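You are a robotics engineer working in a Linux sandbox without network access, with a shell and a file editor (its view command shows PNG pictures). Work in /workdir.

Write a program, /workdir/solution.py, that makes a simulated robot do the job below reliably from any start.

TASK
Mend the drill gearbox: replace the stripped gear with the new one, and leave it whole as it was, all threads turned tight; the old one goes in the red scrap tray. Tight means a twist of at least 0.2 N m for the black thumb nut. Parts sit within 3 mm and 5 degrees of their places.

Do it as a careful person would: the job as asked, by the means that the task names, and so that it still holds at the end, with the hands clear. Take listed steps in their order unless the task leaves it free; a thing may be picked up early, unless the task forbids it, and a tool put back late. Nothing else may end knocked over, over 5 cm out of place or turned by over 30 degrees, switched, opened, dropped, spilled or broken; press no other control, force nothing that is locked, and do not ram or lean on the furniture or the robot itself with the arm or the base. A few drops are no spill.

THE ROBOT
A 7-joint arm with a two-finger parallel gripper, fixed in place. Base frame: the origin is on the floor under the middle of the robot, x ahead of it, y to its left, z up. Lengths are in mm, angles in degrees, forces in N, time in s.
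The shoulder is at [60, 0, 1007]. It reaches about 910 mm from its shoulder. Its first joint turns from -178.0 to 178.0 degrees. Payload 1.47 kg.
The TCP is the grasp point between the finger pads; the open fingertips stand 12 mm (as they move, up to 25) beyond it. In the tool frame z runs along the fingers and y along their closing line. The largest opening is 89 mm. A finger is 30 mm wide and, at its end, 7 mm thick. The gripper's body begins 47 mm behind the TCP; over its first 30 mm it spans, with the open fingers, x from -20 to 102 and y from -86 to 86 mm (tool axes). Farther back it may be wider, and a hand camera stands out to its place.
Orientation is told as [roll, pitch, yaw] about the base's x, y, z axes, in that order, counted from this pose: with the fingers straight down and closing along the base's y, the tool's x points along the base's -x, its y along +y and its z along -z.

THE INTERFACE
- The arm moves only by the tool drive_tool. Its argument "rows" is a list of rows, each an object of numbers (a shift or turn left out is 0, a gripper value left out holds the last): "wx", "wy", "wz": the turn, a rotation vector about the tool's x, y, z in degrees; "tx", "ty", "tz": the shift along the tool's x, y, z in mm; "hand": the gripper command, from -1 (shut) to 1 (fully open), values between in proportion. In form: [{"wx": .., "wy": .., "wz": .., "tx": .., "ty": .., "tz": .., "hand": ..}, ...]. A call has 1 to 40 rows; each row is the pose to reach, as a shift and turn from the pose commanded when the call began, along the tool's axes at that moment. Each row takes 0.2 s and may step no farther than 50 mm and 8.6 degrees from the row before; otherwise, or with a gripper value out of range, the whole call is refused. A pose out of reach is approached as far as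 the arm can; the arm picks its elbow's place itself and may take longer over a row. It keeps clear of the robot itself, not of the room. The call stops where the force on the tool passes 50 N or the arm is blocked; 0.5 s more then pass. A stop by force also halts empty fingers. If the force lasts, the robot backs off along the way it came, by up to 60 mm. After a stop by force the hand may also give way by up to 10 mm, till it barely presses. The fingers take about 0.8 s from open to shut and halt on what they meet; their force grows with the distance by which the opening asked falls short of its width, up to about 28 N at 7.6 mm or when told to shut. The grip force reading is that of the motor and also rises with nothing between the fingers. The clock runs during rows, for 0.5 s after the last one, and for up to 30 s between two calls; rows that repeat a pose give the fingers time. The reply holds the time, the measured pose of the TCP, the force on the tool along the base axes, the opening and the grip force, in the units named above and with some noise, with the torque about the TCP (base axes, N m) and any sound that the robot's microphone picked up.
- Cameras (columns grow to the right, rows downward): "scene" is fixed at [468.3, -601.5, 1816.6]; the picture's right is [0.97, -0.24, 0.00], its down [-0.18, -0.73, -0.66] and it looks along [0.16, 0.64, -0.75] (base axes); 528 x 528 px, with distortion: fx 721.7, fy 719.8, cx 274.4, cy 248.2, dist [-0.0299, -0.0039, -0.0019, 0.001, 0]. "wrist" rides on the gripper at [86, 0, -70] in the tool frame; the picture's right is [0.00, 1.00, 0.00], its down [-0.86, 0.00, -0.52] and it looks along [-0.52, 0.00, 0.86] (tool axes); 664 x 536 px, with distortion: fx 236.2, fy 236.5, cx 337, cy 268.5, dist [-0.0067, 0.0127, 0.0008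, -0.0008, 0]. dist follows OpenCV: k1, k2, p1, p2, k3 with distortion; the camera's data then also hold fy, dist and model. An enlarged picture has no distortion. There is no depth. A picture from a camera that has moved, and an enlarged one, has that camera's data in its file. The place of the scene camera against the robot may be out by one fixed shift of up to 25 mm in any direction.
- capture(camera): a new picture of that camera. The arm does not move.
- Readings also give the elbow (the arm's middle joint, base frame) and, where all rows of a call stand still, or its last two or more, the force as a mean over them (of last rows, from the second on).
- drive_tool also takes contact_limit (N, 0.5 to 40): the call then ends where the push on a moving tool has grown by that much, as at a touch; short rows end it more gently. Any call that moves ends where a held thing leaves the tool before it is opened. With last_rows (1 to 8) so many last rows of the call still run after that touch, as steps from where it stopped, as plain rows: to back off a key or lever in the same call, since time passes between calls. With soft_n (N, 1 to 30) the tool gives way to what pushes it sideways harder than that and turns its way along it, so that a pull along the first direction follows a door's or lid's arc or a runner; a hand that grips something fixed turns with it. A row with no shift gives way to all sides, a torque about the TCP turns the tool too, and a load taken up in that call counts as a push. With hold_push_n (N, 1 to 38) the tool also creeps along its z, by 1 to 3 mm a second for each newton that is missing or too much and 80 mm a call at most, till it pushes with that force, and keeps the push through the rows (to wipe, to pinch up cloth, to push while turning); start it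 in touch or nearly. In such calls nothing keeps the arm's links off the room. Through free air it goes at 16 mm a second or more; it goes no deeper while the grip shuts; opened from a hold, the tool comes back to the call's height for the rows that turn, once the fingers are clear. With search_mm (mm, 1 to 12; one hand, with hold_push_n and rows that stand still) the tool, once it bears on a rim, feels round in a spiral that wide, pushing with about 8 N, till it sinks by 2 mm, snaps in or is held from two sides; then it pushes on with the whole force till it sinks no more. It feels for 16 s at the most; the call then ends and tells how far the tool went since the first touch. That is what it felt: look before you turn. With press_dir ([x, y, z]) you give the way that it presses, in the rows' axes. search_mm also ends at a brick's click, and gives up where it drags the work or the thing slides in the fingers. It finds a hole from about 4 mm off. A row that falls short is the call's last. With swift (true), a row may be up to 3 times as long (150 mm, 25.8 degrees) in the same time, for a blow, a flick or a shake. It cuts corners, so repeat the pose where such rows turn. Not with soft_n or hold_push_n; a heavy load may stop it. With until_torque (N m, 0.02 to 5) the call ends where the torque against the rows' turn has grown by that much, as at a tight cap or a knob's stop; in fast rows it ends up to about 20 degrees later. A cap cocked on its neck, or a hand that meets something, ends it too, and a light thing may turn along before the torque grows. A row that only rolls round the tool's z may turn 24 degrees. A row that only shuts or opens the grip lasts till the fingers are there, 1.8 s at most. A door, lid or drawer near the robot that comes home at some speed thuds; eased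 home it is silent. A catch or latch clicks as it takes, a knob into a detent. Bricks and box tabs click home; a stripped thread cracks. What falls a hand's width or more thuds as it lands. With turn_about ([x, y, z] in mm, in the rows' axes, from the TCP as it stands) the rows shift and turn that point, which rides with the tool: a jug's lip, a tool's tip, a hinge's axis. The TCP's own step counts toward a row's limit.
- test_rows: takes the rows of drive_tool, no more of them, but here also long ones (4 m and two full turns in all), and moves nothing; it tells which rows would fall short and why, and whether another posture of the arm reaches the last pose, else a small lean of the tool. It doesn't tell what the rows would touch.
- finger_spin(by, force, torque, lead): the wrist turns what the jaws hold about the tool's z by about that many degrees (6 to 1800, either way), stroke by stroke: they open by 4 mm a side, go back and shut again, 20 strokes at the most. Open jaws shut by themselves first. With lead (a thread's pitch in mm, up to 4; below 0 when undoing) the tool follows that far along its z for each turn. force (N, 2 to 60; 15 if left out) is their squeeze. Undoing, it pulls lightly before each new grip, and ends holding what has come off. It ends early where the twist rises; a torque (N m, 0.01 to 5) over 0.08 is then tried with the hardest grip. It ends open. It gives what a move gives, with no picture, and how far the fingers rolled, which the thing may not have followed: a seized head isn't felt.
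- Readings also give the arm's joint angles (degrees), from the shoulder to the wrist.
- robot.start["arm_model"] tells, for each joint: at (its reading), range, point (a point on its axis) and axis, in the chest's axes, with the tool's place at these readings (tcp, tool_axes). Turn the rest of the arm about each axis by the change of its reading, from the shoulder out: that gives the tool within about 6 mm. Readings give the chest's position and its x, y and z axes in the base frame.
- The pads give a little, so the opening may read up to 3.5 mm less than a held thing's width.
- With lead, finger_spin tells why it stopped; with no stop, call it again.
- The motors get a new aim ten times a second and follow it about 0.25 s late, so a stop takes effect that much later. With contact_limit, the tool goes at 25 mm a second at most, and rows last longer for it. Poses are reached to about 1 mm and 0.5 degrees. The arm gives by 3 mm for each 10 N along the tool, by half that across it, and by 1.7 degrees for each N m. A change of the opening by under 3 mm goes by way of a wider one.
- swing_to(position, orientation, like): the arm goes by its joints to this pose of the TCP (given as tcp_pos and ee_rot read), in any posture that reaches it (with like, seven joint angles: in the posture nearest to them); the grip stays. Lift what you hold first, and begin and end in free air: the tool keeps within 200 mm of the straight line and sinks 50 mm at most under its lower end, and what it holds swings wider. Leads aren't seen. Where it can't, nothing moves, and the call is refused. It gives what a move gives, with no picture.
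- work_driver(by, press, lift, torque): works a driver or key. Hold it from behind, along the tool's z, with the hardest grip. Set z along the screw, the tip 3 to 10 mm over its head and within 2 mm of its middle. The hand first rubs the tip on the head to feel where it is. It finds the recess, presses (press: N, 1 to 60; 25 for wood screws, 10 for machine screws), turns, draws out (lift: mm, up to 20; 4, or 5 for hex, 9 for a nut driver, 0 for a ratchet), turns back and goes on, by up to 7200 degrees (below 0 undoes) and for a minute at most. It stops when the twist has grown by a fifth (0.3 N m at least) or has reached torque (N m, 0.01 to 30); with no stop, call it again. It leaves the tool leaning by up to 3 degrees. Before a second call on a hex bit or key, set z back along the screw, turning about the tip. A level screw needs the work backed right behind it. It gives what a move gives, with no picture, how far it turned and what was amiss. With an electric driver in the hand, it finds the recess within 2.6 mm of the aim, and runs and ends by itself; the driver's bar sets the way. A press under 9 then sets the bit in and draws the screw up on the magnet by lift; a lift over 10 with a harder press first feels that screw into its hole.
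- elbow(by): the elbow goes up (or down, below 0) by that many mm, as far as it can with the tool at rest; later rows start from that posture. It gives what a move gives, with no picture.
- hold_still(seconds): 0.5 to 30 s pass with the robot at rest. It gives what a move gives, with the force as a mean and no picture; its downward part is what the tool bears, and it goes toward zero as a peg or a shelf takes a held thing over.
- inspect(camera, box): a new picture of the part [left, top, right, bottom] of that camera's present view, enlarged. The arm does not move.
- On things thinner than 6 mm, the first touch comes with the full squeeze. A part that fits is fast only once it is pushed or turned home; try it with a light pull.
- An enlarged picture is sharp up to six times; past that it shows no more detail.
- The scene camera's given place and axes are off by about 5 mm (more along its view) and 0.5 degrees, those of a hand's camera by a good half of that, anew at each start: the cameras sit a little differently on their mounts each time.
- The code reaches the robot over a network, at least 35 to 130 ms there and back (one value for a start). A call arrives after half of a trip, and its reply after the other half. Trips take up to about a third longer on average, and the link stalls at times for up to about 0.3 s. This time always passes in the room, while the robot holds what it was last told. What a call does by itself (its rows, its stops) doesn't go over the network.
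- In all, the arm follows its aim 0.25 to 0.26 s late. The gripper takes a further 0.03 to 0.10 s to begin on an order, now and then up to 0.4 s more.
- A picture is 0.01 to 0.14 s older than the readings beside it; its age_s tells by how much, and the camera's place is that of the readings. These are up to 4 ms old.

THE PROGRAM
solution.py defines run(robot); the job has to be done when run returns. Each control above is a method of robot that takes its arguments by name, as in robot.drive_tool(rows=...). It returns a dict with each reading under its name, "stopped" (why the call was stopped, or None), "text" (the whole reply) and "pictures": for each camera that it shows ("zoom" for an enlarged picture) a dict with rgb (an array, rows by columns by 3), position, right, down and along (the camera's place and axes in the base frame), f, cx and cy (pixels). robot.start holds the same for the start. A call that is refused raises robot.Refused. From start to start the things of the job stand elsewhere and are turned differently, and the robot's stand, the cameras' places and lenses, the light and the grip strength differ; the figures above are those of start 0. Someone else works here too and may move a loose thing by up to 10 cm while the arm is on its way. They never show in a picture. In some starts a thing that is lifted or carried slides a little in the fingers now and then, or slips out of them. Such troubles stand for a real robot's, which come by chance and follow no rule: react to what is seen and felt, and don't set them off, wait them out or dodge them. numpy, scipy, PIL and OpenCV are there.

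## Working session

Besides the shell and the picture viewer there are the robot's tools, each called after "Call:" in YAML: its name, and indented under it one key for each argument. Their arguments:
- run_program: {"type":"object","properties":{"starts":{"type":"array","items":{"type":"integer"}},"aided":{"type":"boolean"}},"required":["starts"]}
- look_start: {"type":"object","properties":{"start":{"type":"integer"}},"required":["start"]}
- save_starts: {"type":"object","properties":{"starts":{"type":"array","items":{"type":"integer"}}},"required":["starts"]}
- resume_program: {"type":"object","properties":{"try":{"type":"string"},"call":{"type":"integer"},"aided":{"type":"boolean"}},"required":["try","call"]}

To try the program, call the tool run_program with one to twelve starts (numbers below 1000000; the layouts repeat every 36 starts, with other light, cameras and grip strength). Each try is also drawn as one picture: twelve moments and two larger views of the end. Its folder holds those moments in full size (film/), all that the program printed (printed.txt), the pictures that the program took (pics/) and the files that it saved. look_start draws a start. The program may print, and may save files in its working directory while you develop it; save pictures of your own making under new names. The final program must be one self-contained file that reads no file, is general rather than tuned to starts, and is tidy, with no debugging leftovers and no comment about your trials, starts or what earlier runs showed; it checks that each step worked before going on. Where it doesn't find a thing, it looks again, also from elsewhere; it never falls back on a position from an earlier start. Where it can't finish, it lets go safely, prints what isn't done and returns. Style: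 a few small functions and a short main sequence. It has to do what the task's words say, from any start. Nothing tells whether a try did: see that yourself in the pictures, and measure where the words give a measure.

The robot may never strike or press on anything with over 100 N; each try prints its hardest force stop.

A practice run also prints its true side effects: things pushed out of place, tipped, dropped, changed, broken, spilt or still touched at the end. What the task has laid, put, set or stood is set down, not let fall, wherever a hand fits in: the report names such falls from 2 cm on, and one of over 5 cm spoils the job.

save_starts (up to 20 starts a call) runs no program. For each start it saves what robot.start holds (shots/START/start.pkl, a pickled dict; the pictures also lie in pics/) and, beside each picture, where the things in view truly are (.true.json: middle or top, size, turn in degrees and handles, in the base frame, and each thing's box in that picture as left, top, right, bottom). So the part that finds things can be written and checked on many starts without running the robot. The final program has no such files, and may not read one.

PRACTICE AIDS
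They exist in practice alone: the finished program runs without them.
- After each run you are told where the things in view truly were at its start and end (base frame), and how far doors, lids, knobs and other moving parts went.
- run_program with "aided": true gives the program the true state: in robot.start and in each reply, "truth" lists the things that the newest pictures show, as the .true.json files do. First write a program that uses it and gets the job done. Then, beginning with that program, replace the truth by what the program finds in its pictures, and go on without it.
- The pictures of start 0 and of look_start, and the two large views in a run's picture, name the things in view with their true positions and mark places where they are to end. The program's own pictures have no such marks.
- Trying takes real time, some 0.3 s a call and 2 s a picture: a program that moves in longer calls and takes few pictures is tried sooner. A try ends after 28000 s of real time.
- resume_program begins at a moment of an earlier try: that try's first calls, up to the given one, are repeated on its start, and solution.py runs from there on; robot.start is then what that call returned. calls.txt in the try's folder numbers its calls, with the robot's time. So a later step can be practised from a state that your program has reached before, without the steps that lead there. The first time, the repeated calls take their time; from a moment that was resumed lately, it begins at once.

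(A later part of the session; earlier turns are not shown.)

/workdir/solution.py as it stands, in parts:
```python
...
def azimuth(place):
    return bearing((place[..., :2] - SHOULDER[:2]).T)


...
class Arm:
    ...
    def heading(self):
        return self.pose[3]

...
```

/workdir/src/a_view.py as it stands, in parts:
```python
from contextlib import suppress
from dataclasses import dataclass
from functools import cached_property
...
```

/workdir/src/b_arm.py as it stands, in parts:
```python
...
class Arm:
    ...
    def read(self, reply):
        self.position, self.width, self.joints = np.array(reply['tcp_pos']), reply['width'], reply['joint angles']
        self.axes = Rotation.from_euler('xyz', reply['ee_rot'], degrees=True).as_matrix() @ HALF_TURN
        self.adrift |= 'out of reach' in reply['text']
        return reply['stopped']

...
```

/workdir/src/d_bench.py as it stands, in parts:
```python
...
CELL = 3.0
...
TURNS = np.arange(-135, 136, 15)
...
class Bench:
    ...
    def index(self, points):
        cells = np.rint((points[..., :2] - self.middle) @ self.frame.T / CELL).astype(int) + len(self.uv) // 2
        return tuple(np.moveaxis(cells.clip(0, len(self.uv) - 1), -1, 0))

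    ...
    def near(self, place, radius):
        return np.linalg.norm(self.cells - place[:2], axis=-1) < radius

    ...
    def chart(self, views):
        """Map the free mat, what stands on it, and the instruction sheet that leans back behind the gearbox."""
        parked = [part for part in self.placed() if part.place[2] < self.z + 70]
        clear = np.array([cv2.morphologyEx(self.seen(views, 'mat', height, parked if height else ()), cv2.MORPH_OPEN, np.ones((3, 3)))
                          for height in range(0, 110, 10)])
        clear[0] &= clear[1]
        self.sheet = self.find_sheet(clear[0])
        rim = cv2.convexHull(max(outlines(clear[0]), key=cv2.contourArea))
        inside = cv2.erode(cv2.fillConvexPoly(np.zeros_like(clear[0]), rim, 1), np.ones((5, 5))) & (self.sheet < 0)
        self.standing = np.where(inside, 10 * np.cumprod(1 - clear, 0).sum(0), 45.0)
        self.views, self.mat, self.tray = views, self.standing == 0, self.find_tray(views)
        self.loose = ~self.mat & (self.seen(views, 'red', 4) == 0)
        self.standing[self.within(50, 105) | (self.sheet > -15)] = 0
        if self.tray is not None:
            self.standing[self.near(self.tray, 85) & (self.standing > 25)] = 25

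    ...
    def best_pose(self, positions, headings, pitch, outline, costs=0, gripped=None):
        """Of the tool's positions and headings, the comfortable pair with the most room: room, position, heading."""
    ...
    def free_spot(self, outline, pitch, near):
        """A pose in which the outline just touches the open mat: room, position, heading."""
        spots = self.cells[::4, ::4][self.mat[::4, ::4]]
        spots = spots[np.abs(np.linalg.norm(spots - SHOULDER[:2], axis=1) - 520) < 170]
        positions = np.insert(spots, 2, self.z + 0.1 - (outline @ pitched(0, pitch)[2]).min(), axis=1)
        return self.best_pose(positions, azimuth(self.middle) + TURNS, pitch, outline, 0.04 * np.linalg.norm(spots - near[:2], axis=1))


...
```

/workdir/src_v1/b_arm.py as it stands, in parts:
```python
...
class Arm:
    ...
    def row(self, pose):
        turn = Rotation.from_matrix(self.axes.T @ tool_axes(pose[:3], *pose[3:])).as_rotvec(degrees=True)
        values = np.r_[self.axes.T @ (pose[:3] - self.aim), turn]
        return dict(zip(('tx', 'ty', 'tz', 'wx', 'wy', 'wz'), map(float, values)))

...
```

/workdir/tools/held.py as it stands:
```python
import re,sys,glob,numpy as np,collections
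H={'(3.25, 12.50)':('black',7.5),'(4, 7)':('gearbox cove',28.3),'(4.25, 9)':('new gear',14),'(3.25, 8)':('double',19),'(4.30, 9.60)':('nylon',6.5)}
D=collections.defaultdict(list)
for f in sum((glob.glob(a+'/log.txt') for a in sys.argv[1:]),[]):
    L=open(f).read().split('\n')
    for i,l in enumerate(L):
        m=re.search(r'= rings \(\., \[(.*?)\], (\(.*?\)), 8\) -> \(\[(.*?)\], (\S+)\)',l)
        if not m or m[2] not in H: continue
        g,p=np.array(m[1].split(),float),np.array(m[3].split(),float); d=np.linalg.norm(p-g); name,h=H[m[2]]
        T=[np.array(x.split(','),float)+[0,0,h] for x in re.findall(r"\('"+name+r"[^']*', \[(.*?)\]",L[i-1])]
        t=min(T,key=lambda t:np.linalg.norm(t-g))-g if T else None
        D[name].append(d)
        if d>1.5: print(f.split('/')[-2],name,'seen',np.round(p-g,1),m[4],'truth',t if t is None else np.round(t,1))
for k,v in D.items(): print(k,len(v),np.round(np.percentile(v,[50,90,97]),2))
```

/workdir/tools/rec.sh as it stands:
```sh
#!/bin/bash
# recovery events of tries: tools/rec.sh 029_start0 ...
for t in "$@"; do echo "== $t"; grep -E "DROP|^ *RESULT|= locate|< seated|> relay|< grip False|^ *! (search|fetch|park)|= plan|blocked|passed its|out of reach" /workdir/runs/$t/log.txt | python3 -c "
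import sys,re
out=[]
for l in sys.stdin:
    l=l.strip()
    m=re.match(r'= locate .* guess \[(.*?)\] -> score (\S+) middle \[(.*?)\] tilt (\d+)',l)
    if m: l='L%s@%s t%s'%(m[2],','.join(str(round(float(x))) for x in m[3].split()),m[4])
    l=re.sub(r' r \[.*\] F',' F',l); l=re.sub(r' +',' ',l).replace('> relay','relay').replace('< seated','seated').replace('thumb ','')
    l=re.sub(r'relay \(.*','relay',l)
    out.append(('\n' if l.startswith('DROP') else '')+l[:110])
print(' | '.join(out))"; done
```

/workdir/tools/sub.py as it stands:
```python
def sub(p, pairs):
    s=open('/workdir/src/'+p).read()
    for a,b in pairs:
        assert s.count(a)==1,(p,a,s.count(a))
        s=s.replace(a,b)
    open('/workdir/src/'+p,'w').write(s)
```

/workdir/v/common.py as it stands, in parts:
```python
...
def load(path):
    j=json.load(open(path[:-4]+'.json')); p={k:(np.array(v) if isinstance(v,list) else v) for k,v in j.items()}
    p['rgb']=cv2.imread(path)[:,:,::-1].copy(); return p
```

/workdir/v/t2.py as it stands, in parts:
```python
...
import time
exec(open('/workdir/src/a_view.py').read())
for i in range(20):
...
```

View /workdir/runs/043_start188/film/10_323s.png

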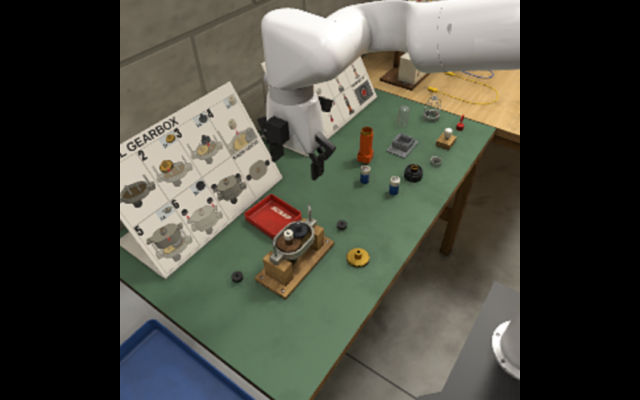

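```bash
cd /workdir; cat dev/slip.py; cat tools/sum.sh
```

```text
# ---- practice only: the fingers are opened at random while carrying ----
_job_init, _plain_grip, _plain_unscrew, _plain_lower = Job.__init__, Job.grip, Job.unscrew, Job.lower
class _Slipper:
    P = 0.25
    def __init__(s, robot):
        s._r = robot; s.start = robot.start; s.Refused = robot.Refused; s.due = None; s.clock = 0; s.width = 0; s.count = 0
        s.rng = np.random.default_rng(int(robot.start['pictures']['wrist']['rgb'].sum()) + 1)
    def arm(s, part):
        s.due = None
        if s.count < 3 and s.rng.random() < s.P: s.due, s.name = s.clock + s.rng.uniform(0.8, 4.5), part.name
    def __getattr__(s, name):
        def call(**k):
            rows = k.get('rows')
            if s.clock > 1800: raise RuntimeError('time cap')
            if s.width < 3 or name == 'drive_tool' and any('hand' in row for row in rows): s.due = None
            if name == 'drive_tool' and s.due is not None and len(k) == 1 and s.clock + 0.2 * len(rows) > s.due:
                n = int(np.floor((s.due - s.clock - 0.4) / 0.2)); s.due = None; s.count += 1
                rows = rows[:max(n, 0)] + [dict(rows[min(i, len(rows) - 1)] if i >= 0 else {}, hand=2 * min(s.width + 12, 89) / 89 - 1) for i in range(max(n, -3), max(n, -3) + 3)]
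                s._r.drive_tool(rows=rows); s._r.hold_still(seconds=0.5)
                r = s._r.drive_tool(rows=[dict(hand=-1)]); _say('DROP', s.name, r['tcp_pos'], r['width'])
                r = dict(r, stopped='the held thing left the tool')
            else: r = getattr(s._r, name)(**k)
            if 'clock' in r: s.clock, s.width = r['clock'], r.get('width', s.width)
            return r
        return call
_once = set()
def __init__(self, robot): _job_init(self, _Slipper(robot))
def grip(self, part, *a):
    r = _plain_grip(self, part, *a)
    if r and (part.name, id(part), part.seat is not None and np.linalg.norm(a[0] - part.seat) < 25) not in _once: _once.add((part.name, id(part), part.seat is not None and np.linalg.norm(a[0] - part.seat) < 25)); self.robot.arm(part)
    return r
def unscrew(self, nut): _plain_unscrew(self, nut); self.robot.arm(nut)
Job.__init__, Job.grip, Job.unscrew = __init__, grip, unscrew
#!/bin/bash
# compact recovery events of a run: tools/sum.sh 036
cd /workdir; date; tools/rec.sh $(cd runs; ls -d $1_*) | sed -E 's/( \| seated True)+$//; s/L-[0-9.]+@[^|]*\| //g; s/! (park|fetch) Dropped\(\) \| //g; s/seated True/ok/g' | cut -c1-${2:-360}
grep -c -E "hold_push_n" runs/$1_*/log.txt | grep -v ":0" | tr '\n' ' '; echo; grep -E "^ *! " runs/$1_*/log.txt | sed 's/log.txt: *//; s/runs.//' | tr '\n' ';' | cut -c1-700; echo; python3 tools/held.py runs/$1_* | grep seen
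```

```bash
cd /workdir; ls runs | tr '\n' ' '; echo; ls data | tr '\n' ' '; cat > tools/slips.py <<'E'
import sys,pickle,glob,re,numpy as np
for d in sys.argv[1:]:
    try: C=pickle.load(open(d+'/calls.pkl','rb')); L=open(d+'/log.txt').read()
    except Exception: continue
    if 'DROP' in L: continue
    for n,(name,k,r) in enumerate(C):
        if 'left the tool' in (r.get('stopped') or '') or ('thud' in r.get('text','') and 'left the tool' not in (C[min(n+1,len(C)-1)][2].get('stopped') or '')):
            prev=[c[2] for c in C[:n] if 'tcp_pos' in c[2]]
            w=[p['width'] for p in prev[-3:]]
            pre=L[:L.find(f'#{n+1} ')]
            part=re.findall(r'> grip \(\., ([a-z ]+),',pre)[-1]
            g=max(i for i in range(n) if any(row.get('hand')==-1 for row in C[i][1].get('rows',[])))
            key={'cover':'cover','thumb nut':'thumb','bush':'bush','double gear':'double','stripped gear':'stripped','new gear':'new gear'}[part]
            after=[[(t.get('centre'),t.get('tilt')) for t in c[2].get('truth',[]) if key in t['name']] for c in C[n:n+25] if c[0] in('capture','inspect')]
            after=[a for a in after if a][:1]
            print(d[5:],n+1,part,'gripped',C[g][2]['tcp_pos'],'prev',prev[-1]['tcp_pos'],'at',r['tcp_pos'],(r.get('stopped') or '')[:22],'thud' in r['text'],'->',after)
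E
python3 tools/slips.py runs/0* | cut -c1-260
```

```text
002_start0 003_start0 004_start0 005_start0 006_start0 007_start0 007_start4 008_start0 009_start0 010_start0 011_start0 012_start0 013_start0 014_start0 015_start0 016_start0 017_start0 018_start0 019_start0 020_start0 021_start0 022_start0 022_start1 022_start10 022_start13 022_start2 022_start6 022_start7 022_start8 023_start0 023_start1 023_start2 023_start6 024_start0 025_start10 025_start11 025_start12 025_start13 025_start15 025_start2 025_start3 025_start4 025_start5 025_start7 025_start8 025_start9 026_start14 026_start16 026_start17 026_start18 026_start19 026_start36 026_start37 026_start38 026_start39 026_start40 026_start41 026_start42 027_start0 027_start3 028_start1 028_start15 028_start17 028_start2 028_start4 028_start5 028_start6 028_start7 028_start9 029_start0 029_start2 029_start5 029_start7 030_start0 030_start1 030_start12 030_start14 032_start0 035_start48 035_start74 035_start75 035_start81 035_start84 035_start85 035_start86 035_start87 035_start88 035_start89 035_start90 035_start91 036_start10 036_start11 036_start12 036_start13 036_start14 036_start18 036_start38 036_start79 036_start80 036_start81 036_start83 036_start87 037_start108 037_start109 037_start110 037_start111 037_start112 037_start113 037_start114 037_start115 037_start116 037_start117 037_start118 037_start18 043_start108 043_start111 043_start144 043_start151 043_start18 043_start181 043_start188 043_start190 043_start194 043_start196 043_start229 043_start235 
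029_start0 029_start2 029_start7 031_start10 031_start11 031_start15 031_start2 031_start3 031_start4 031_start6 031_start7 031_start9 033_start36 033_start37 033_start39 033_start40 033_start41 033_start44 033_start45 033_start46 033_start47 033_start51 034_start74 034_start75 034_start80 034_start81 034_start83 037_start108 037_start111 037_start114 037_start118 037_start18 025_start12 127 double gear gripped [615.2, 111.5, 865.6] prev [615.2, 111.5, 865.6] at [615.5, 112.4, 905.4] stopped in row 7: the  False -> [[([615.0, 112.0, 837.0], 0)]]
025_start12 191 double gear gripped [717.2, 65.2, 789.4] prev [717.2, 65.2, 789.4] at [716.5, 64.0, 936.6] stopped in row 7: the  False -> [[([688.0, 48.0, 758.0], 46)]]
025_start13 140 stripped gear gripped [366.8, 503.6, 856.1] prev [366.8, 503.6, 856.1] at [365.1, 502.7, 901.9] stopped in row 7: the  False -> [[([367.0, 503.0, 832.0], 0)]]
025_start13 153 stripped gear gripped [367.3, 503.2, 855.4] prev [368.4, 503.5, 945.4] at [375.7, 487.9, 946.1] stopped in row 3: the  False -> [[([393.0, 490.0, 841.0], 108)]]
026_start14 105 cover gripped [665.6, 131.1, 866.5] prev [663.6, 131.8, 945.3] at [647.7, 149.7, 944.3] stopped in row 3: the  False -> [[([672.0, 132.0, 858.0], 0)]]
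026_start38 161 new gear gripped [671.0, 58.0, 778.8] prev [671.0, 58.0, 778.8] at [670.8, 58.1, 945.1] stopped in row 7: the  False -> [[([667.0, 59.0, 754.0], 0)]]
027_start0 63 thumb nut gripped [716.1, 118.4, 899.5] prev [715.6, 119.5, 944.9] at [724.5, 121.2, 944.6]  True -> [[([715.0, 241.0, 875.0], 0), ([788.0, 139.0, 747.0], 180)]]
027_start0 117 thumb nut gripped [715.2, 240.4, 900.6] prev [714.9, 241.2, 943.9] at [706.7, 247.5, 946.5]  True -> [[([817.0, -1708.0, 13.0], 90), ([788.0, 139.0, 747.0], 180)]]
027_start0 118 stripped gear gripped [715.2, 240.4, 900.6] prev [706.7, 247.5, 946.5] at [706.8, 247.4, 946.2]  True -> []
027_start0 204 new gear gripped [606.0, 313.9, 777.8] prev [549.0, 374.0, 944.9] at [549.0, 374.3, 945.0]  True -> [[([549.0, 375.0, 754.0], 0)]]
027_start3 113 thumb nut gripped [664.7, 291.4, 901.0] prev [663.5, 291.8, 947.2] at [663.4, 278.5, 945.3]  True -> [[([515.0, 127.0, 753.0], 90), ([665.0, 169.0, 881.0], 0)]]
027_start3 198 new gear gripped [731.7, 17.8, 778.0] prev [749.3, 132.2, 946.2] at [749.3, 132.0, 946.2]  True -> [[([756.0, 138.0, 754.0], 0)]]
027_start3 234 bush gripped [664.7, 246.2, 873.4] prev [752.6, 341.3, 945.6] at [752.8, 341.2, 945.5]  True -> [[([807.0, 412.0, 749.0], 90)]]
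028_start1 64 thumb nut gripped [715.3, 68.7, 902.1] prev [733.5, -31.7, 945.3] at [733.2, -31.2, 945.8]  True -> [[([715.0, 191.0, 875.0], 0), ([728.0, -28.0, 747.0], 0)]]
028_start1 151 cover gripped [714.9, 130.1, 866.6] prev [714.8, 130.5, 946.4] at [713.8, 129.2, 945.4] stopped in row 2: the  False -> []
028_start15 116 thumb nut gripped [714.7, 191.1, 901.2] prev [603.7, 100.0, 946.4] at [603.8, 100.1, 946.1]  True -> [[([170.0, 49.0, 53.0], 180), ([627.0, 53.0, 747.0], 180)]]
028_start15 117 cover gripped [714.7, 191.1, 901.2] prev [603.8, 100.1, 946.1] at [603.8, 100.1, 946.1]  True -> [[([715.0, 130.0, 858.0], 0)]]
028_start15 186 new gear gripped [588.5, 13.4, 777.6] prev [569.4, 329.6, 945.6] at [569.2, 329.4, 945.5]  True -> [[([587.0, 355.0, 754.0], 0)]]
028_start15 223 bush gripped [714.5, 146.8, 873.5] prev [814.3, 205.4, 945.7] at [814.5, 205.0, 946.7]  True -> [[([861.0, 404.0, 749.0], 90)]]
028_start15 293 stripped gear gripped [715.0, 146.8, 856.1] prev [714.7, 143.7, 897.4] at [716.6, 147.9, 937.5] stopped in row 2: the  False -> [[([713.0, 142.0, 869.0], 21)]]
028_start17 64 thumb nut gripped [665.4, 69.3, 900.3] prev [515.0, 88.1, 946.2] at [515.1, 88.1, 945.7]  True -> [[([665.0, 191.0, 875.0], 0), ([864.0, 140.0, 7.0], 180)]]
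028_start17 65 cover gripped [665.4, 69.3, 900.3] prev [515.1, 88.1, 945.7] at [515.2, 88.0, 945.6]  True -> [[([665.0, 130.0, 858.0], 0)]]
028_start17 105 thumb nut gripped [665.9, 190.9, 900.6] prev [774.0, 315.1, 945.4] at [774.0, 315.4, 945.0]  True -> [[([774.0, 317.0, 747.0], 180), ([864.0, 140.0, 7.0], 180)]]
028_start17 187 new gear gripped [779.4, 16.0, 777.8] prev [591.3, 255.3, 949.1] at [592.1, 254.6, 948.8]  True -> [[([642.0, 304.0, 756.0], 132)]]
028_start17 223 bush gripped [664.9, 146.9, 873.8] prev [545.8, 67.4, 944.9] at [546.7, 68.3, 944.5]  True -> [[([320.0, -1231.0, 9.0], 90)]]
028_start2 59 thumb nut gripped [664.6, 169.8, 900.9] prev [664.7, 167.6, 944.6] at [664.8, 167.3, 945.6]  True -> [[([665.0, 291.0, 875.0], 0), ([675.0, 113.0, 753.0], 90)]]
028_start2 148 cover gripped [664.6, 230.2, 865.5] prev [521.8, 361.5, 946.7] at [521.5, 361.6, 946.5]  True -> [[([491.0, 336.0, 768.0], 0)]]
028_start2 218 new gear gripped [670.5, 57.4, 778.8] prev [549.0, 158.3, 944.6] at [549.0, 158.2, 944.6]  True -> [[([549.0, 158.0, 754.0], 0)]]
028_start2 254 bush gripped [664.4, 245.2, 872.4] prev [533.8, 269.9, 945.2] at [533.8, 269.8, 945.2]  True -> [[([475.0, 276.0, 746.0], 180)]]
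028_start2 291 double gear gripped [665.3, 212.6, 865.7] prev [554.4, 257.0, 944.6] at [554.7, 257.1, 944.9]  True -> [[([469.0, 603.0, 19.0], 0)]]
028_start2 315 stripped gear gripped [665.4, 246.7, 853.9] prev [518.1, 226.7, 945.9] at [518.2, 226.8, 946.1]  True -> [[([518.0, 227.0, 754.0], 0)]]
028_start4 59 thumb nut gripped [615.1, 19.2, 900.9] prev [616.5, 18.3, 946.4] at [625.7, 23.0, 946.2]  True -> [[([615.0, 141.0, 875.0], 0), ([694.0, 48.0, 747.0], 180)]]
028_start4 112 thumb nut gripped [615.6, 141.3, 902.5] prev [622.8, 275.7, 946.5] at [623.4, 275.0, 946.5]  True -> [[([688.0, 259.0, 747.0], 0), ([694.0, 48.0, 747.0], 180)]]
028_start4 218 new gear gripped [639.6, -121.2, 777.5] prev [481.2, 200.6, 945.1] at [480.4, 200.2, 945.0]  True -> [[([480.0, 200.0, 754.0], 0)]]
028_start4 254 bush gripped [614.4, 96.8, 872.6] prev [527.5, 107.4, 945.6] at [528.2, 106.8, 945.8]  True -> [[([192.0, 0.0, 6.0], 180)]]
028_start4 277 double gear gripped [615.3, 62.7, 866.2] prev [482.9, 123.5, 944.0] at [483.2, 123.4, 945.3]  True -> [[([1006.0, -258.0, 17.0], 122)]]
028_start4 278 stripped gear gripped [615.3, 62.7, 866.2] prev [483.2, 123.4, 945.3] at [483.2, 123.4, 945.3]  True -> [[([615.0, 96.0, 832.0], 0)]]
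028_start4 300 stripped gear gripped [614.9, 95.5, 855.5] prev [635.6, 266.5, 945.6] at [634.9, 266.0, 945.1]  True -> [[([642.0, 292.0, 754.0], 0)]]
028_start5 63 thumb nut gripped [615.7, 118.7, 899.9] prev [616.8, 120.2, 945.6] at [612.1, 113.0, 945.7]  True -> [[([615.0, 241.0, 875.0], 0), ([652.0, -24.0, 749.0], 24)]]
028_start5 198 new gear gripped [637.8, 8.0, 777.3] prev [507.0, 309.3, 943.1] at [506.9, 309.4, 943.1]  True -> [[([530.0, 333.0, 754.0], 0)]]
028_start5 235 bush gripped [614.5, 196.2, 871.8] prev [638.4, 344.5, 943.3] at [638.3, 344.8, 944.3]  True -> [[([588.0, 420.0, 749.0], 90)]]
028_start5 306 stripped gear gripped [614.7, 195.7, 854.7] prev [613.5, 195.4, 944.6] at [620.8, 198.7, 945.2]  True -> [[([741.0, 243.0, 754.0], 0)]]
028_start6 60 thumb nut gripped [415.6, 469.5, 900.8] prev [265.6, 532.7, 945.7] at [265.5, 532.8, 945.7]  True -> [[([415.0, 591.0, 875.0], 0), ([255.0, 514.0, 747.0], 180)]]
028_start6 148 cover gripped [414.3, 529.9, 865.5] prev [287.7, 378.9, 943.7] at [287.6, 379.7, 944.0]  True -> [[([247.0, 605.0, 768.0], 180)]]
028_start6 219 new gear gripped [495.8, 462.4, 776.8] prev [344.8, 723.5, 945.5] at [344.7, 723.6, 945.0]  True -> [[([343.0, 725.0, 754.0], 0)]]
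028_start6 254 bush gripped [414.1, 546.0, 872.4] prev [335.1, 658.0, 944.8] at [335.9, 657.8, 944.5]  True -> [[([102.0, 940.0, 6.0], 0)]]
028_start6 278 double gear gripped [415.3, 511.2, 865.4] prev [423.4, 665.8, 946.7] at [423.9, 665.7, 946.3]  True -> [[([518.0, 741.0, 758.0], 46)]]
028_start6 314 stripped gear gripped [414.8, 547.3, 855.7] prev [256.3, 433.3, 945.2] at [256.3, 433.3, 945.1]  True -> [[([250.0, 403.0, 756.0], 131)]]
028_start7 61 thumb nut gripped [554.7, -386.3, 901.4] prev [672.0, -416.7, 945.8] at [672.2, -417.1, 946.3]  True -> [[([641.0, -300.0, 875.0], 0), ([672.0, -460.0, 747.0], 180)]]
028_start7 112 thumb nut gripped [640.5, -300.2, 902.3] prev [641.6, -297.7, 947.0] at [638.3, -289.7, 948.0]  True -> [[([20.0, 168.0, 59.0], 90), ([672.0, -460.0, 747.0], 180)]]
028_start7 113 stripped gear gripped [640.5, -300.2, 902.3] prev [638.3, -289.7, 948.0] at [638.4, -289.8, 947.8]  True -> []
028_start7 136 cover gripped [598.3, -342.6, 867.0] prev [405.9, -411.4, 946.2] at [406.5, -411.5, 946.5]  True -> [[([504.0, -632.0, 775.0], 90)]]
028_start7 205 bush gripped [608.1, -331.5, 873.2] prev [706.9, -262.9, 946.3] at [706.9, -262.9, 946.3]  True -> [[([896.0, -295.0, 749.0], 90)]]
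028_start7 275 stripped gear gripped [608.7, -331.5, 857.3] prev [606.3, -333.3, 895.9] at [612.3, -329.7, 953.8] stopped in row 2: the  False -> []
028_start9 116 thumb nut gripped [565.1, 341.4, 900.1] prev [455.9, 320.4, 944.5] at [456.0, 320.5, 944.7]  True -> [[([440.0, 177.0, 747.0], 180), ([550.0, 252.0, 875.0], 180)]]
028_start9 152 cover gripped [564.6, 280.4, 865.5] prev [565.4, 279.9, 945.1] at [450.3, 238.4, 945.5]  True -> [[([46.0, 277.0, 28.0], 180)]]
028_start9 153 cover gripped [564.6, 280.4, 865.5] prev [450.3, 238.4, 945.5] at [450.3, 238.3, 945.3]  True -> [[([46.0, 277.0, 28.0], 180)]]
028_start9 154 stripped gear gripped [564.6, 280.4, 865.5] prev [450.3, 238.3, 945.3] at [450.4, 238.3, 945.4]  True -> [[([565.0, 296.0, 832.0], 0)]]
028_start9 211 new gear gripped [627.6, 153.8, 777.7] prev [409.9, 250.8, 945.2] at [409.9, 250.7, 945.1]  True -> [[([415.0, 281.0, 754.0], 0)]]
028_start9 248 bush gripped [564.6, 297.1, 872.8] prev [602.6, 89.5, 945.4] at [602.8, 88.8, 945.4]  True -> [[([602.0, 88.0, 746.0], 0)]]
028_start9 284 double gear gripped [564.8, 262.3, 864.5] prev [494.5, 474.2, 944.6] at [494.2, 474.5, 944.9]  True -> [[([494.0, 476.0, 759.0], 0)]]
028_start9 321 stripped gear gripped [564.8, 296.3, 855.7] prev [586.1, 434.0, 944.8] at [586.0, 434.2, 945.0]  True -> [[([586.0, 434.0, 754.0], 0)]]
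030_start12 395 thumb nut gripped [669.3, 269.0, 766.0] prev [671.0, 268.0, 949.8] at [631.8, 215.7, 948.9] stopped in row 10: the True -> [[([650.0, 268.0, 747.0], 180), ([615.0, 69.0, 875.0], 0)]]
036_start13 282 double gear gripped [331.5, 316.1, 788.0] prev [331.5, 316.1, 788.0] at [331.4, 318.6, 912.8] stopped in row 7: the  False -> [[([327.0, 319.0, 759.0], 0)]]
036_start18 286 thumb nut gripped [620.1, -57.5, 766.4] prev [620.1, -57.5, 766.4] at [621.3, -58.2, 920.1] stopped in row 8: the  False -> [[([619.0, 218.0, 747.0], 0), ([619.0, -57.0, 747.0], 0)]]
036_start18 388 thumb nut gripped [564.8, 18.7, 894.8] prev [564.8, 18.7, 894.8] at [565.2, 19.9, 894.2]  True -> []
037_start108 178 stripped gear gripped [714.6, 195.4, 853.7] prev [708.4, 196.2, 881.3] at [712.4, 207.8, 980.1] stopped in row 11: the False -> [[([715.0, 196.0, 832.0], 0)]]
037_start115 151 double gear gripped [583.2, -356.6, 864.8] prev [584.2, -356.6, 914.7] at [583.7, -356.5, 919.9] stopped in row 2: the  False -> [[([585.0, -356.0, 837.0], 0)]]
037_start18 164 stripped gear gripped [565.4, 96.9, 854.6] prev [565.2, 95.6, 902.1] at [565.7, 95.8, 904.3] stopped in row 1: the  False -> [[([565.0, 96.0, 832.0], 0)]]
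037_start18 223 double gear gripped [570.7, -93.9, 786.7] prev [568.9, -94.5, 947.9] at [569.2, -94.1, 948.1] stopped in row 2: the  False -> [[([718.0, -165.0, 757.0], 122)]]
043_start108 250 bush gripped [624.5, 379.3, 768.4] prev [624.6, 377.7, 951.0] at [713.3, 196.4, 950.7] stopped in row 6: the  True -> [[([654.0, 316.0, 746.0], 0)]]
043_start111 151 double gear gripped [665.1, 212.3, 866.4] prev [665.3, 212.3, 915.4] at [665.4, 212.0, 915.1] stopped in row 1: the  False -> [[([665.0, 212.0, 837.0], 0)]]
043_start181 156 double gear gripped [715.5, 113.1, 865.6] prev [715.0, 111.6, 951.8] at [666.1, 89.8, 952.4] stopped in row 4: the  False -> [[([715.0, 112.0, 837.0], 0)]]
043_start188 123 cover gripped [564.8, 81.1, 865.7] prev [450.5, 168.2, 951.6] at [450.3, 168.2, 905.8] stopped in row 3: the  True -> [[([168.0, 115.0, 89.0], 90)]]
043_start190 154 double gear gripped [564.6, -337.7, 865.7] prev [564.6, -337.7, 865.7] at [564.0, -337.8, 913.7] stopped in row 7: the  False -> [[([565.0, -338.0, 837.0], 0)]]
043_start190 228 double gear gripped [584.7, -160.3, 787.5] prev [584.7, -160.3, 787.5] at [585.8, -160.3, 920.9] stopped in row 7: the  False -> [[([582.0, -162.0, 759.0], 0)]]
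```

```bash
cd /workdir; rm -rf src_v4; cp -r src src_v4; python3 - <<'E'
exec(open('/workdir/tools/sub.py').read())
sub('d_bench.py',[
("""        inside = cv2.erode(cv2.fillConvexPoly(np.zeros_like(clear[0]), rim, 1), np.ones((5, 5))) & (self.sheet < 0)
        self.standing = np.where(inside, 10 * np.cumprod(1 - clear, 0).sum(0), 45.0)
""","""        self.inset = CELL * cv2.distanceTransform(cv2.fillConvexPoly(np.zeros_like(clear[0]), rim, 1), cv2.DIST_L2, 3)
        self.standing = np.where((self.inset > 2.5 * CELL) & (self.sheet < 0), 10 * np.cumprod(1 - clear, 0).sum(0), 45.0)
"""),
('''        """A pose in which the outline just touches the open mat: room, position, heading."""
''','''        """A pose in which the outline just touches the open mat, well away from its edges: room, position, heading."""
'''),
("""        return self.best_pose(positions, azimuth(self.middle) + TURNS, pitch, outline, 0.04 * np.linalg.norm(spots - near[:2], axis=1))
""","""        costs = 0.04 * np.linalg.norm(spots - near[:2], axis=1) - 0.08 * np.minimum(self.inset[self.index(spots)], 150)
        return self.best_pose(positions, azimuth(self.middle) + TURNS, pitch, outline, costs)
"""),
])
sub('a_view.py',[("from contextlib import suppress\n",'''"""Mend the drill gearbox: open it, scrap the stripped gear, fit the new one, and close it with the nuts tight.

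Lengths are in mm and angles in degrees, in the robot's base frame. A heading is the direction from the fingers to the
hand's camera. Heights of the gearbox count from the bench.
"""
from contextlib import suppress
''')])
E
./build.sh; python3 -m pyflakes solution.py 2>&1 | head; awk '{ if (length($0)>130) n++ } END {print n, NR}' solution.py; cat build.sh; cat v/tries.py; ./build.sh dev/dbg.py
```

```text
python3.13: No module named pyflakes
9 1162
#!/bin/bash
cd /workdir; cat src/*.py "$@" > solution.py; python3 -c "import ast;ast.parse(open('/workdir/solution.py').read())"
exec(open('/workdir/v/common.py').read())
import glob,re,os
for f in sorted(glob.glob('/workdir/src/[a-d]*.py')): exec(open(f).read())
def shots(t):
    where="data" if os.path.exists(f"/workdir/data/{t}/calls.pkl") else "runs"
    """call number -> (View, truth) for the wrist pictures of a try"""
    calls=pickle.load(open(f'/workdir/{where}/{t}/calls.pkl','rb'))
    fs=sorted(glob.glob(f'/workdir/{where}/{t}/pics/*.png'),key=lambda f:(int(os.path.basename(f).split('_')[0]),f))
    l=[x for x in open(f'/workdir/{where}/{t}/log.txt') if '= calibrate' in x]
    n=[float(x) for x in re.findall(r'-?\d+\.?\d*(?:e-?\d+)?',l[-1].replace('float64',''))] if l else [0]*10
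    mount=np.array(n[:6]); out={}; k=len(fs)-sum(1 for c in calls if c[0] in('capture','inspect')); last=None
    for i,(name,kw,r) in enumerate(calls,1):
        if 'tcp_pos' in r: last=r
        if name in('capture','inspect'):
            p=dict(list(r['pictures'].values())[0]); p['rgb']=cv2.imread(fs[k])[:,:,::-1].copy(); k+=1
            if kw['camera']!='wrist': continue
            R=Rotation.from_euler('xyz',last['ee_rot'],degrees=True).as_matrix()@np.diag([-1,1,-1])
            p['position']=np.array(last['tcp_pos'])+R@[86,0,-70]
            out[i]=(View(p,mount),r.get('truth',[]))
    return out,n
```

Call:
run_program:
  starts: [145,146,147,148,149,150,152,153,154,155,156,188]
  aided: true

```text
start 145: the program ran to its end; ended at 1071 s after 570 calls; force stops 0; side effects: none; picture: runs/044_start145/film.png
truly, at the start (base frame, mm): new gear middle [854.0, 96.0, 754.0], turned -167.0 degrees; gearbox cover middle [715.0, 130.0, 858.0], turned -90.0 degrees; black thumb nut middle [715.0, 191.0, 875.0], turned -90.0 degrees; black thumb nut middle [715.0, 69.0, 875.0], turned -90.0 degrees; scrap top [615.0, -50.0, 744.0], turned -87.0 degrees
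truly, at the end (base frame, mm): gearbox cover middle [716.0, 129.0, 858.0], turned -90.0 degrees; black thumb nut middle [715.0, 191.0, 875.0], turned 14.0 degrees; black thumb nut middle [715.0, 69.0, 875.0], turned 135.0 degrees; stripped gear middle [613.0, -51.0, 758.0], turned 174.0 degrees; scrap top [615.0, -50.0, 744.0], turned -87.0 degrees; red scrap tray middle [615.0, -50.0, 752.0], turned -87.0 degrees; dry cell middle [640.0, -210.0, 765.0], turned -65.0 degrees

start 146: the program ran to its end; ended at 718 s after 374 calls; force stops 0; side effects: none; picture: runs/044_start146/film.png
truly, at the start (base frame, mm): new gear middle [670.0, 58.0, 754.0], turned -96.0 degrees; gearbox cover middle [665.0, 230.0, 858.0], turned -90.0 degrees; black thumb nut middle [665.0, 291.0, 875.0], turned -90.0 degrees; black thumb nut middle [665.0, 169.0, 875.0], turned -90.0 degrees; scrap top [565.0, 50.0, 744.0], turned -87.0 degrees
truly, at the end (base frame, mm): gearbox cover middle [666.0, 230.0, 858.0], turned -90.0 degrees; black thumb nut middle [665.0, 291.0, 875.0], turned -84.0 degrees; black thumb nut middle [665.0, 169.0, 875.0], turned -170.0 degrees; stripped gear middle [565.0, 51.0, 758.0], turned -175.0 degrees; scrap top [565.0, 50.0, 744.0], turned -87.0 degrees; red scrap tray middle [565.0, 50.0, 752.0], turned -87.0 degrees; gearbox leaflet middle [858.0, 173.0, 873.0], turned -79.0 degrees; dry cell middle [590.0, -110.0, 765.0], turned -65.0 degrees

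start 147: the program ran to its end; ended at 726 s after 371 calls; force stops 0; side effects: none; picture: runs/044_start147/film.png
truly, at the start (base frame, mm): new gear middle [732.0, 18.0, 754.0], turned -97.0 degrees; gearbox cover middle [665.0, 230.0, 858.0], turned -90.0 degrees; black thumb nut middle [665.0, 291.0, 875.0], turned -90.0 degrees; black thumb nut middle [665.0, 169.0, 875.0], turned -90.0 degrees; scrap top [565.0, 50.0, 744.0], turned -87.0 degrees; red scrap tray middle [565.0, 50.0, 752.0], turned -87.0 degrees
truly, at the end (base frame, mm): gearbox cover middle [665.0, 231.0, 858.0], turned -90.0 degrees; black thumb nut middle [665.0, 291.0, 875.0], turned -85.0 degrees; black thumb nut middle [665.0, 169.0, 875.0], turned 146.0 degrees; stripped gear middle [564.0, 49.0, 758.0], turned -177.0 degrees; scrap top [565.0, 50.0, 744.0], turned -87.0 degrees; red scrap tray middle [565.0, 50.0, 752.0], turned -87.0 degrees; dry cell middle [590.0, -110.0, 765.0], turned -65.0 degrees

start 148: the program ran to its end; ended at 751 s after 382 calls; force stops 0; side effects: none; picture: runs/044_start148/film.png
truly, at the start (base frame, mm): new gear middle [639.0, -121.0, 754.0], turned -17.0 degrees; gearbox cover middle [615.0, 80.0, 858.0], turned -90.0 degrees; black thumb nut middle [615.0, 141.0, 875.0], turned -90.0 degrees; black thumb nut middle [615.0, 19.0, 875.0], turned -90.0 degrees; scrap top [515.0, -100.0, 744.0], turned -87.0 degrees
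truly, at the end (base frame, mm): gearbox cover middle [616.0, 81.0, 858.0], turned -90.0 degrees; black thumb nut middle [615.0, 141.0, 875.0], turned -91.0 degrees; black thumb nut middle [615.0, 19.0, 875.0], turned 164.0 degrees; stripped gear middle [512.0, -100.0, 758.0], turned 167.0 degrees; scrap top [515.0, -100.0, 744.0], turned -87.0 degrees; red scrap tray middle [515.0, -100.0, 752.0], turned -87.0 degrees; gearbox leaflet middle [811.0, 59.0, 873.0], turned -89.0 degrees; dry cell middle [540.0, -260.0, 765.0], turned -65.0 degrees

start 149: the program ran to its end; ended at 898 s after 467 calls; force stops 0; side effects: none; picture: runs/044_start149/film.png
truly, at the start (base frame, mm): new gear middle [637.0, 8.0, 754.0], turned -66.0 degrees; gearbox cover middle [615.0, 180.0, 858.0], turned -90.0 degrees; black thumb nut middle [615.0, 241.0, 875.0], turned -90.0 degrees; black thumb nut middle [615.0, 119.0, 875.0], turned -90.0 degrees; scrap top [515.0, 0.0, 744.0], turned -87.0 degrees; red scrap tray middle [515.0, 0.0, 752.0], turned -87.0 degrees; dry cell middle [540.0, -160.0, 765.0], turned -65.0 degrees
truly, at the end (base frame, mm): gearbox cover middle [615.0, 180.0, 858.0], turned -91.0 degrees; black thumb nut middle [615.0, 241.0, 875.0], turned -85.0 degrees; black thumb nut middle [615.0, 119.0, 875.0], turned -172.0 degrees; stripped gear middle [514.0, -1.0, 758.0], turned 180.0 degrees; scrap top [515.0, 0.0, 744.0], turned -87.0 degrees; red scrap tray middle [515.0, 0.0, 752.0], turned -87.0 degrees; gearbox leaflet middle [852.0, 182.0, 873.0], turned -78.0 degrees; dry cell middle [540.0, -160.0, 765.0], turned -65.0 degrees

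start 150: the program ran to its end; ended at 1180 s after 632 calls; force stops 0; side effects: none; picture: runs/044_start150/film.png
truly, at the start (base frame, mm): new gear middle [496.0, 461.0, 754.0], turned 122.0 degrees; gearbox cover middle [415.0, 530.0, 858.0], turned -90.0 degrees; black thumb nut middle [415.0, 591.0, 875.0], turned -90.0 degrees; black thumb nut middle [415.0, 469.0, 875.0], turned -90.0 degrees; scrap top [418.0, 296.0, 744.0], turned -152.0 degrees
truly, at the end (base frame, mm): gearbox cover middle [415.0, 530.0, 858.0], turned -89.0 degrees; black thumb nut middle [415.0, 591.0, 875.0], turned -36.0 degrees; black thumb nut middle [415.0, 469.0, 875.0], turned 20.0 degrees; stripped gear middle [413.0, 296.0, 758.0], turned -141.0 degrees; scrap top [418.0, 296.0, 744.0], turned -152.0 degrees; red scrap tray middle [418.0, 296.0, 752.0], turned -152.0 degrees; gearbox leaflet middle [666.0, 553.0, 873.0], turned -89.0 degrees; dry cell middle [340.0, 190.0, 765.0], turned -65.0 degrees

start 152: the program ran to its end; ended at 694 s after 370 calls; force stops 0; side effects: none; picture: runs/044_start152/film.png
truly, at the start (base frame, mm): new gear middle [450.0, -9.0, 754.0], turned -110.0 degrees; gearbox cover middle [565.0, 80.0, 858.0], turned -90.0 degrees; black thumb nut middle [565.0, 141.0, 875.0], turned -90.0 degrees; black thumb nut middle [565.0, 19.0, 875.0], turned -90.0 degrees; scrap top [696.0, 7.0, 744.0], turned 175.0 degrees
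truly, at the end (base frame, mm): gearbox cover middle [566.0, 80.0, 858.0], turned -90.0 degrees; black thumb nut middle [565.0, 141.0, 875.0], turned -86.0 degrees; black thumb nut middle [565.0, 19.0, 875.0], turned 179.0 degrees; stripped gear middle [691.0, 5.0, 758.0], turned -180.0 degrees; scrap top [696.0, 7.0, 744.0], turned 175.0 degrees; red scrap tray middle [696.0, 7.0, 752.0], turned 175.0 degrees; dry cell middle [490.0, -260.0, 765.0], turned -65.0 degrees

start 153: the program ran to its end; ended at 788 s after 409 calls; force stops 0; side effects: none; picture: runs/044_start153/film.png
truly, at the start (base frame, mm): new gear middle [627.0, 153.0, 754.0], turned 71.0 degrees; gearbox cover middle [565.0, 280.0, 858.0], turned -90.0 degrees; black thumb nut middle [565.0, 341.0, 875.0], turned -90.0 degrees; black thumb nut middle [565.0, 219.0, 875.0], turned -90.0 degrees; scrap top [507.0, 125.0, 744.0], turned -103.0 degrees
truly, at the end (base frame, mm): gearbox cover middle [566.0, 280.0, 858.0], turned -90.0 degrees; black thumb nut middle [565.0, 341.0, 875.0], turned -92.0 degrees; black thumb nut middle [565.0, 219.0, 875.0], turned 73.0 degrees; stripped gear middle [505.0, 124.0, 758.0], turned -165.0 degrees; scrap top [507.0, 125.0, 744.0], turned -103.0 degrees; red scrap tray middle [507.0, 125.0, 752.0], turned -103.0 degrees; gearbox leaflet middle [775.0, 193.0, 873.0], turned -90.0 degrees; dry cell middle [490.0, -60.0, 765.0], turned -65.0 degrees

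start 154: the program ran to its end; ended at 685 s after 374 calls; force stops 0; side effects: none; picture: runs/044_start154/film.png
truly, at the start (base frame, mm): new gear middle [644.0, -193.0, 754.0], turned -59.0 degrees; gearbox cover middle [565.0, -320.0, 858.0], turned -90.0 degrees; black thumb nut middle [565.0, -259.0, 875.0], turned -90.0 degrees; black thumb nut middle [565.0, -381.0, 875.0], turned -90.0 degrees; scrap top [465.0, -500.0, 744.0], turned -87.0 degrees; red scrap tray middle [465.0, -500.0, 752.0], turned -87.0 degrees
truly, at the end (base frame, mm): gearbox cover middle [566.0, -320.0, 858.0], turned -90.0 degrees; black thumb nut middle [565.0, -259.0, 875.0], turned -84.0 degrees; black thumb nut middle [565.0, -381.0, 875.0], turned -157.0 degrees; stripped gear middle [464.0, -497.0, 758.0], turned -52.0 degrees; scrap top [465.0, -500.0, 744.0], turned -87.0 degrees; red scrap tray middle [465.0, -500.0, 752.0], turned -87.0 degrees; gearbox leaflet middle [815.0, -318.0, 873.0], turned -91.0 degrees; dry cell middle [490.0, -660.0, 765.0], turned -65.0 degrees

start 155: the program ran to its end; ended at 788 s after 397 calls; force stops 0; side effects: none; picture: runs/044_start155/film.png
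truly, at the start (base frame, mm): new gear middle [588.0, -2.0, 754.0], turned -150.0 degrees; gearbox cover middle [565.0, 230.0, 858.0], turned -90.0 degrees; black thumb nut middle [565.0, 291.0, 875.0], turned -90.0 degrees; black thumb nut middle [565.0, 169.0, 875.0], turned -90.0 degrees; scrap top [465.0, 50.0, 744.0], turned -87.0 degrees; red scrap tray middle [465.0, 50.0, 752.0], turned -87.0 degrees
truly, at the end (base frame, mm): gearbox cover middle [566.0, 231.0, 858.0], turned -90.0 degrees; black thumb nut middle [565.0, 291.0, 875.0], turned -89.0 degrees; black thumb nut middle [565.0, 169.0, 875.0], turned -169.0 degrees; stripped gear middle [464.0, 50.0, 758.0], turned -173.0 degrees; scrap top [465.0, 50.0, 744.0], turned -87.0 degrees; red scrap tray middle [465.0, 50.0, 752.0], turned -87.0 degrees; gearbox leaflet middle [821.0, 145.0, 873.0], turned -80.0 degrees; dry cell middle [490.0, -110.0, 765.0], turned -65.0 degrees

start 156: the program ran to its end; ended at 703 s after 372 calls; force stops 0; side effects: none; picture: runs/044_start156/film.png
truly, at the start (base frame, mm): new gear middle [722.0, -45.0, 754.0], turned 170.0 degrees; gearbox cover middle [615.0, 130.0, 858.0], turned -90.0 degrees; black thumb nut middle [615.0, 191.0, 875.0], turned -90.0 degrees; black thumb nut middle [615.0, 69.0, 875.0], turned -90.0 degrees; scrap top [515.0, -50.0, 744.0], turned -87.0 degrees; dry cell middle [540.0, -210.0, 765.0], turned -65.0 degrees; lamp head middle [525.0, -300.0, 758.0], turned 90.0 degrees; reflector middle [495.0, -390.0, 748.0], turned 90.0 degrees; red scrap tray middle [515.0, -50.0, 752.0], turned -87.0 degrees; dry cell middle [630.0, -205.0, 765.0], turned -90.0 degrees
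truly, at the end (base frame, mm): gearbox cover middle [616.0, 130.0, 858.0], turned -90.0 degrees; black thumb nut middle [615.0, 191.0, 875.0], turned -93.0 degrees; black thumb nut middle [615.0, 69.0, 875.0], turned -164.0 degrees; stripped gear middle [513.0, -49.0, 758.0], turned 173.0 degrees; scrap top [515.0, -50.0, 744.0], turned -87.0 degrees; red scrap tray middle [515.0, -50.0, 752.0], turned -87.0 degrees; dry cell middle [540.0, -210.0, 765.0], turned -65.0 degrees

start 188: the program ran to its end; ended at 800 s after 430 calls; force stops 0; side effects: none; picture: runs/044_start188/film.png
truly, at the start (base frame, mm): new gear middle [450.0, -9.0, 754.0], turned -110.0 degrees; gearbox cover middle [565.0, 80.0, 858.0], turned -90.0 degrees; black thumb nut middle [565.0, 141.0, 875.0], turned -90.0 degrees; black thumb nut middle [565.0, 19.0, 875.0], turned -90.0 degrees; scrap top [696.0, 7.0, 744.0], turned 175.0 degrees; dry cell middle [490.0, -260.0, 765.0], turned -65.0 degrees; dry cell middle [580.0, -255.0, 765.0], turned -90.0 degrees; lamp head middle [475.0, -350.0, 758.0], turned 90.0 degrees; lamp handle middle [630.0, -340.0, 794.0], turned -78.0 degrees
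truly, at the end (base frame, mm): gearbox cover middle [565.0, 81.0, 858.0], turned -90.0 degrees; black thumb nut middle [565.0, 141.0, 875.0], turned -139.0 degrees; black thumb nut middle [565.0, 19.0, 875.0], turned -110.0 degrees; stripped gear middle [695.0, 9.0, 758.0], turned 179.0 degrees; scrap top [696.0, 7.0, 744.0], turned 175.0 degrees; red scrap tray middle [696.0, 7.0, 752.0], turned 175.0 degrees; dry cell middle [490.0, -260.0, 765.0], turned -65.0 degrees
```

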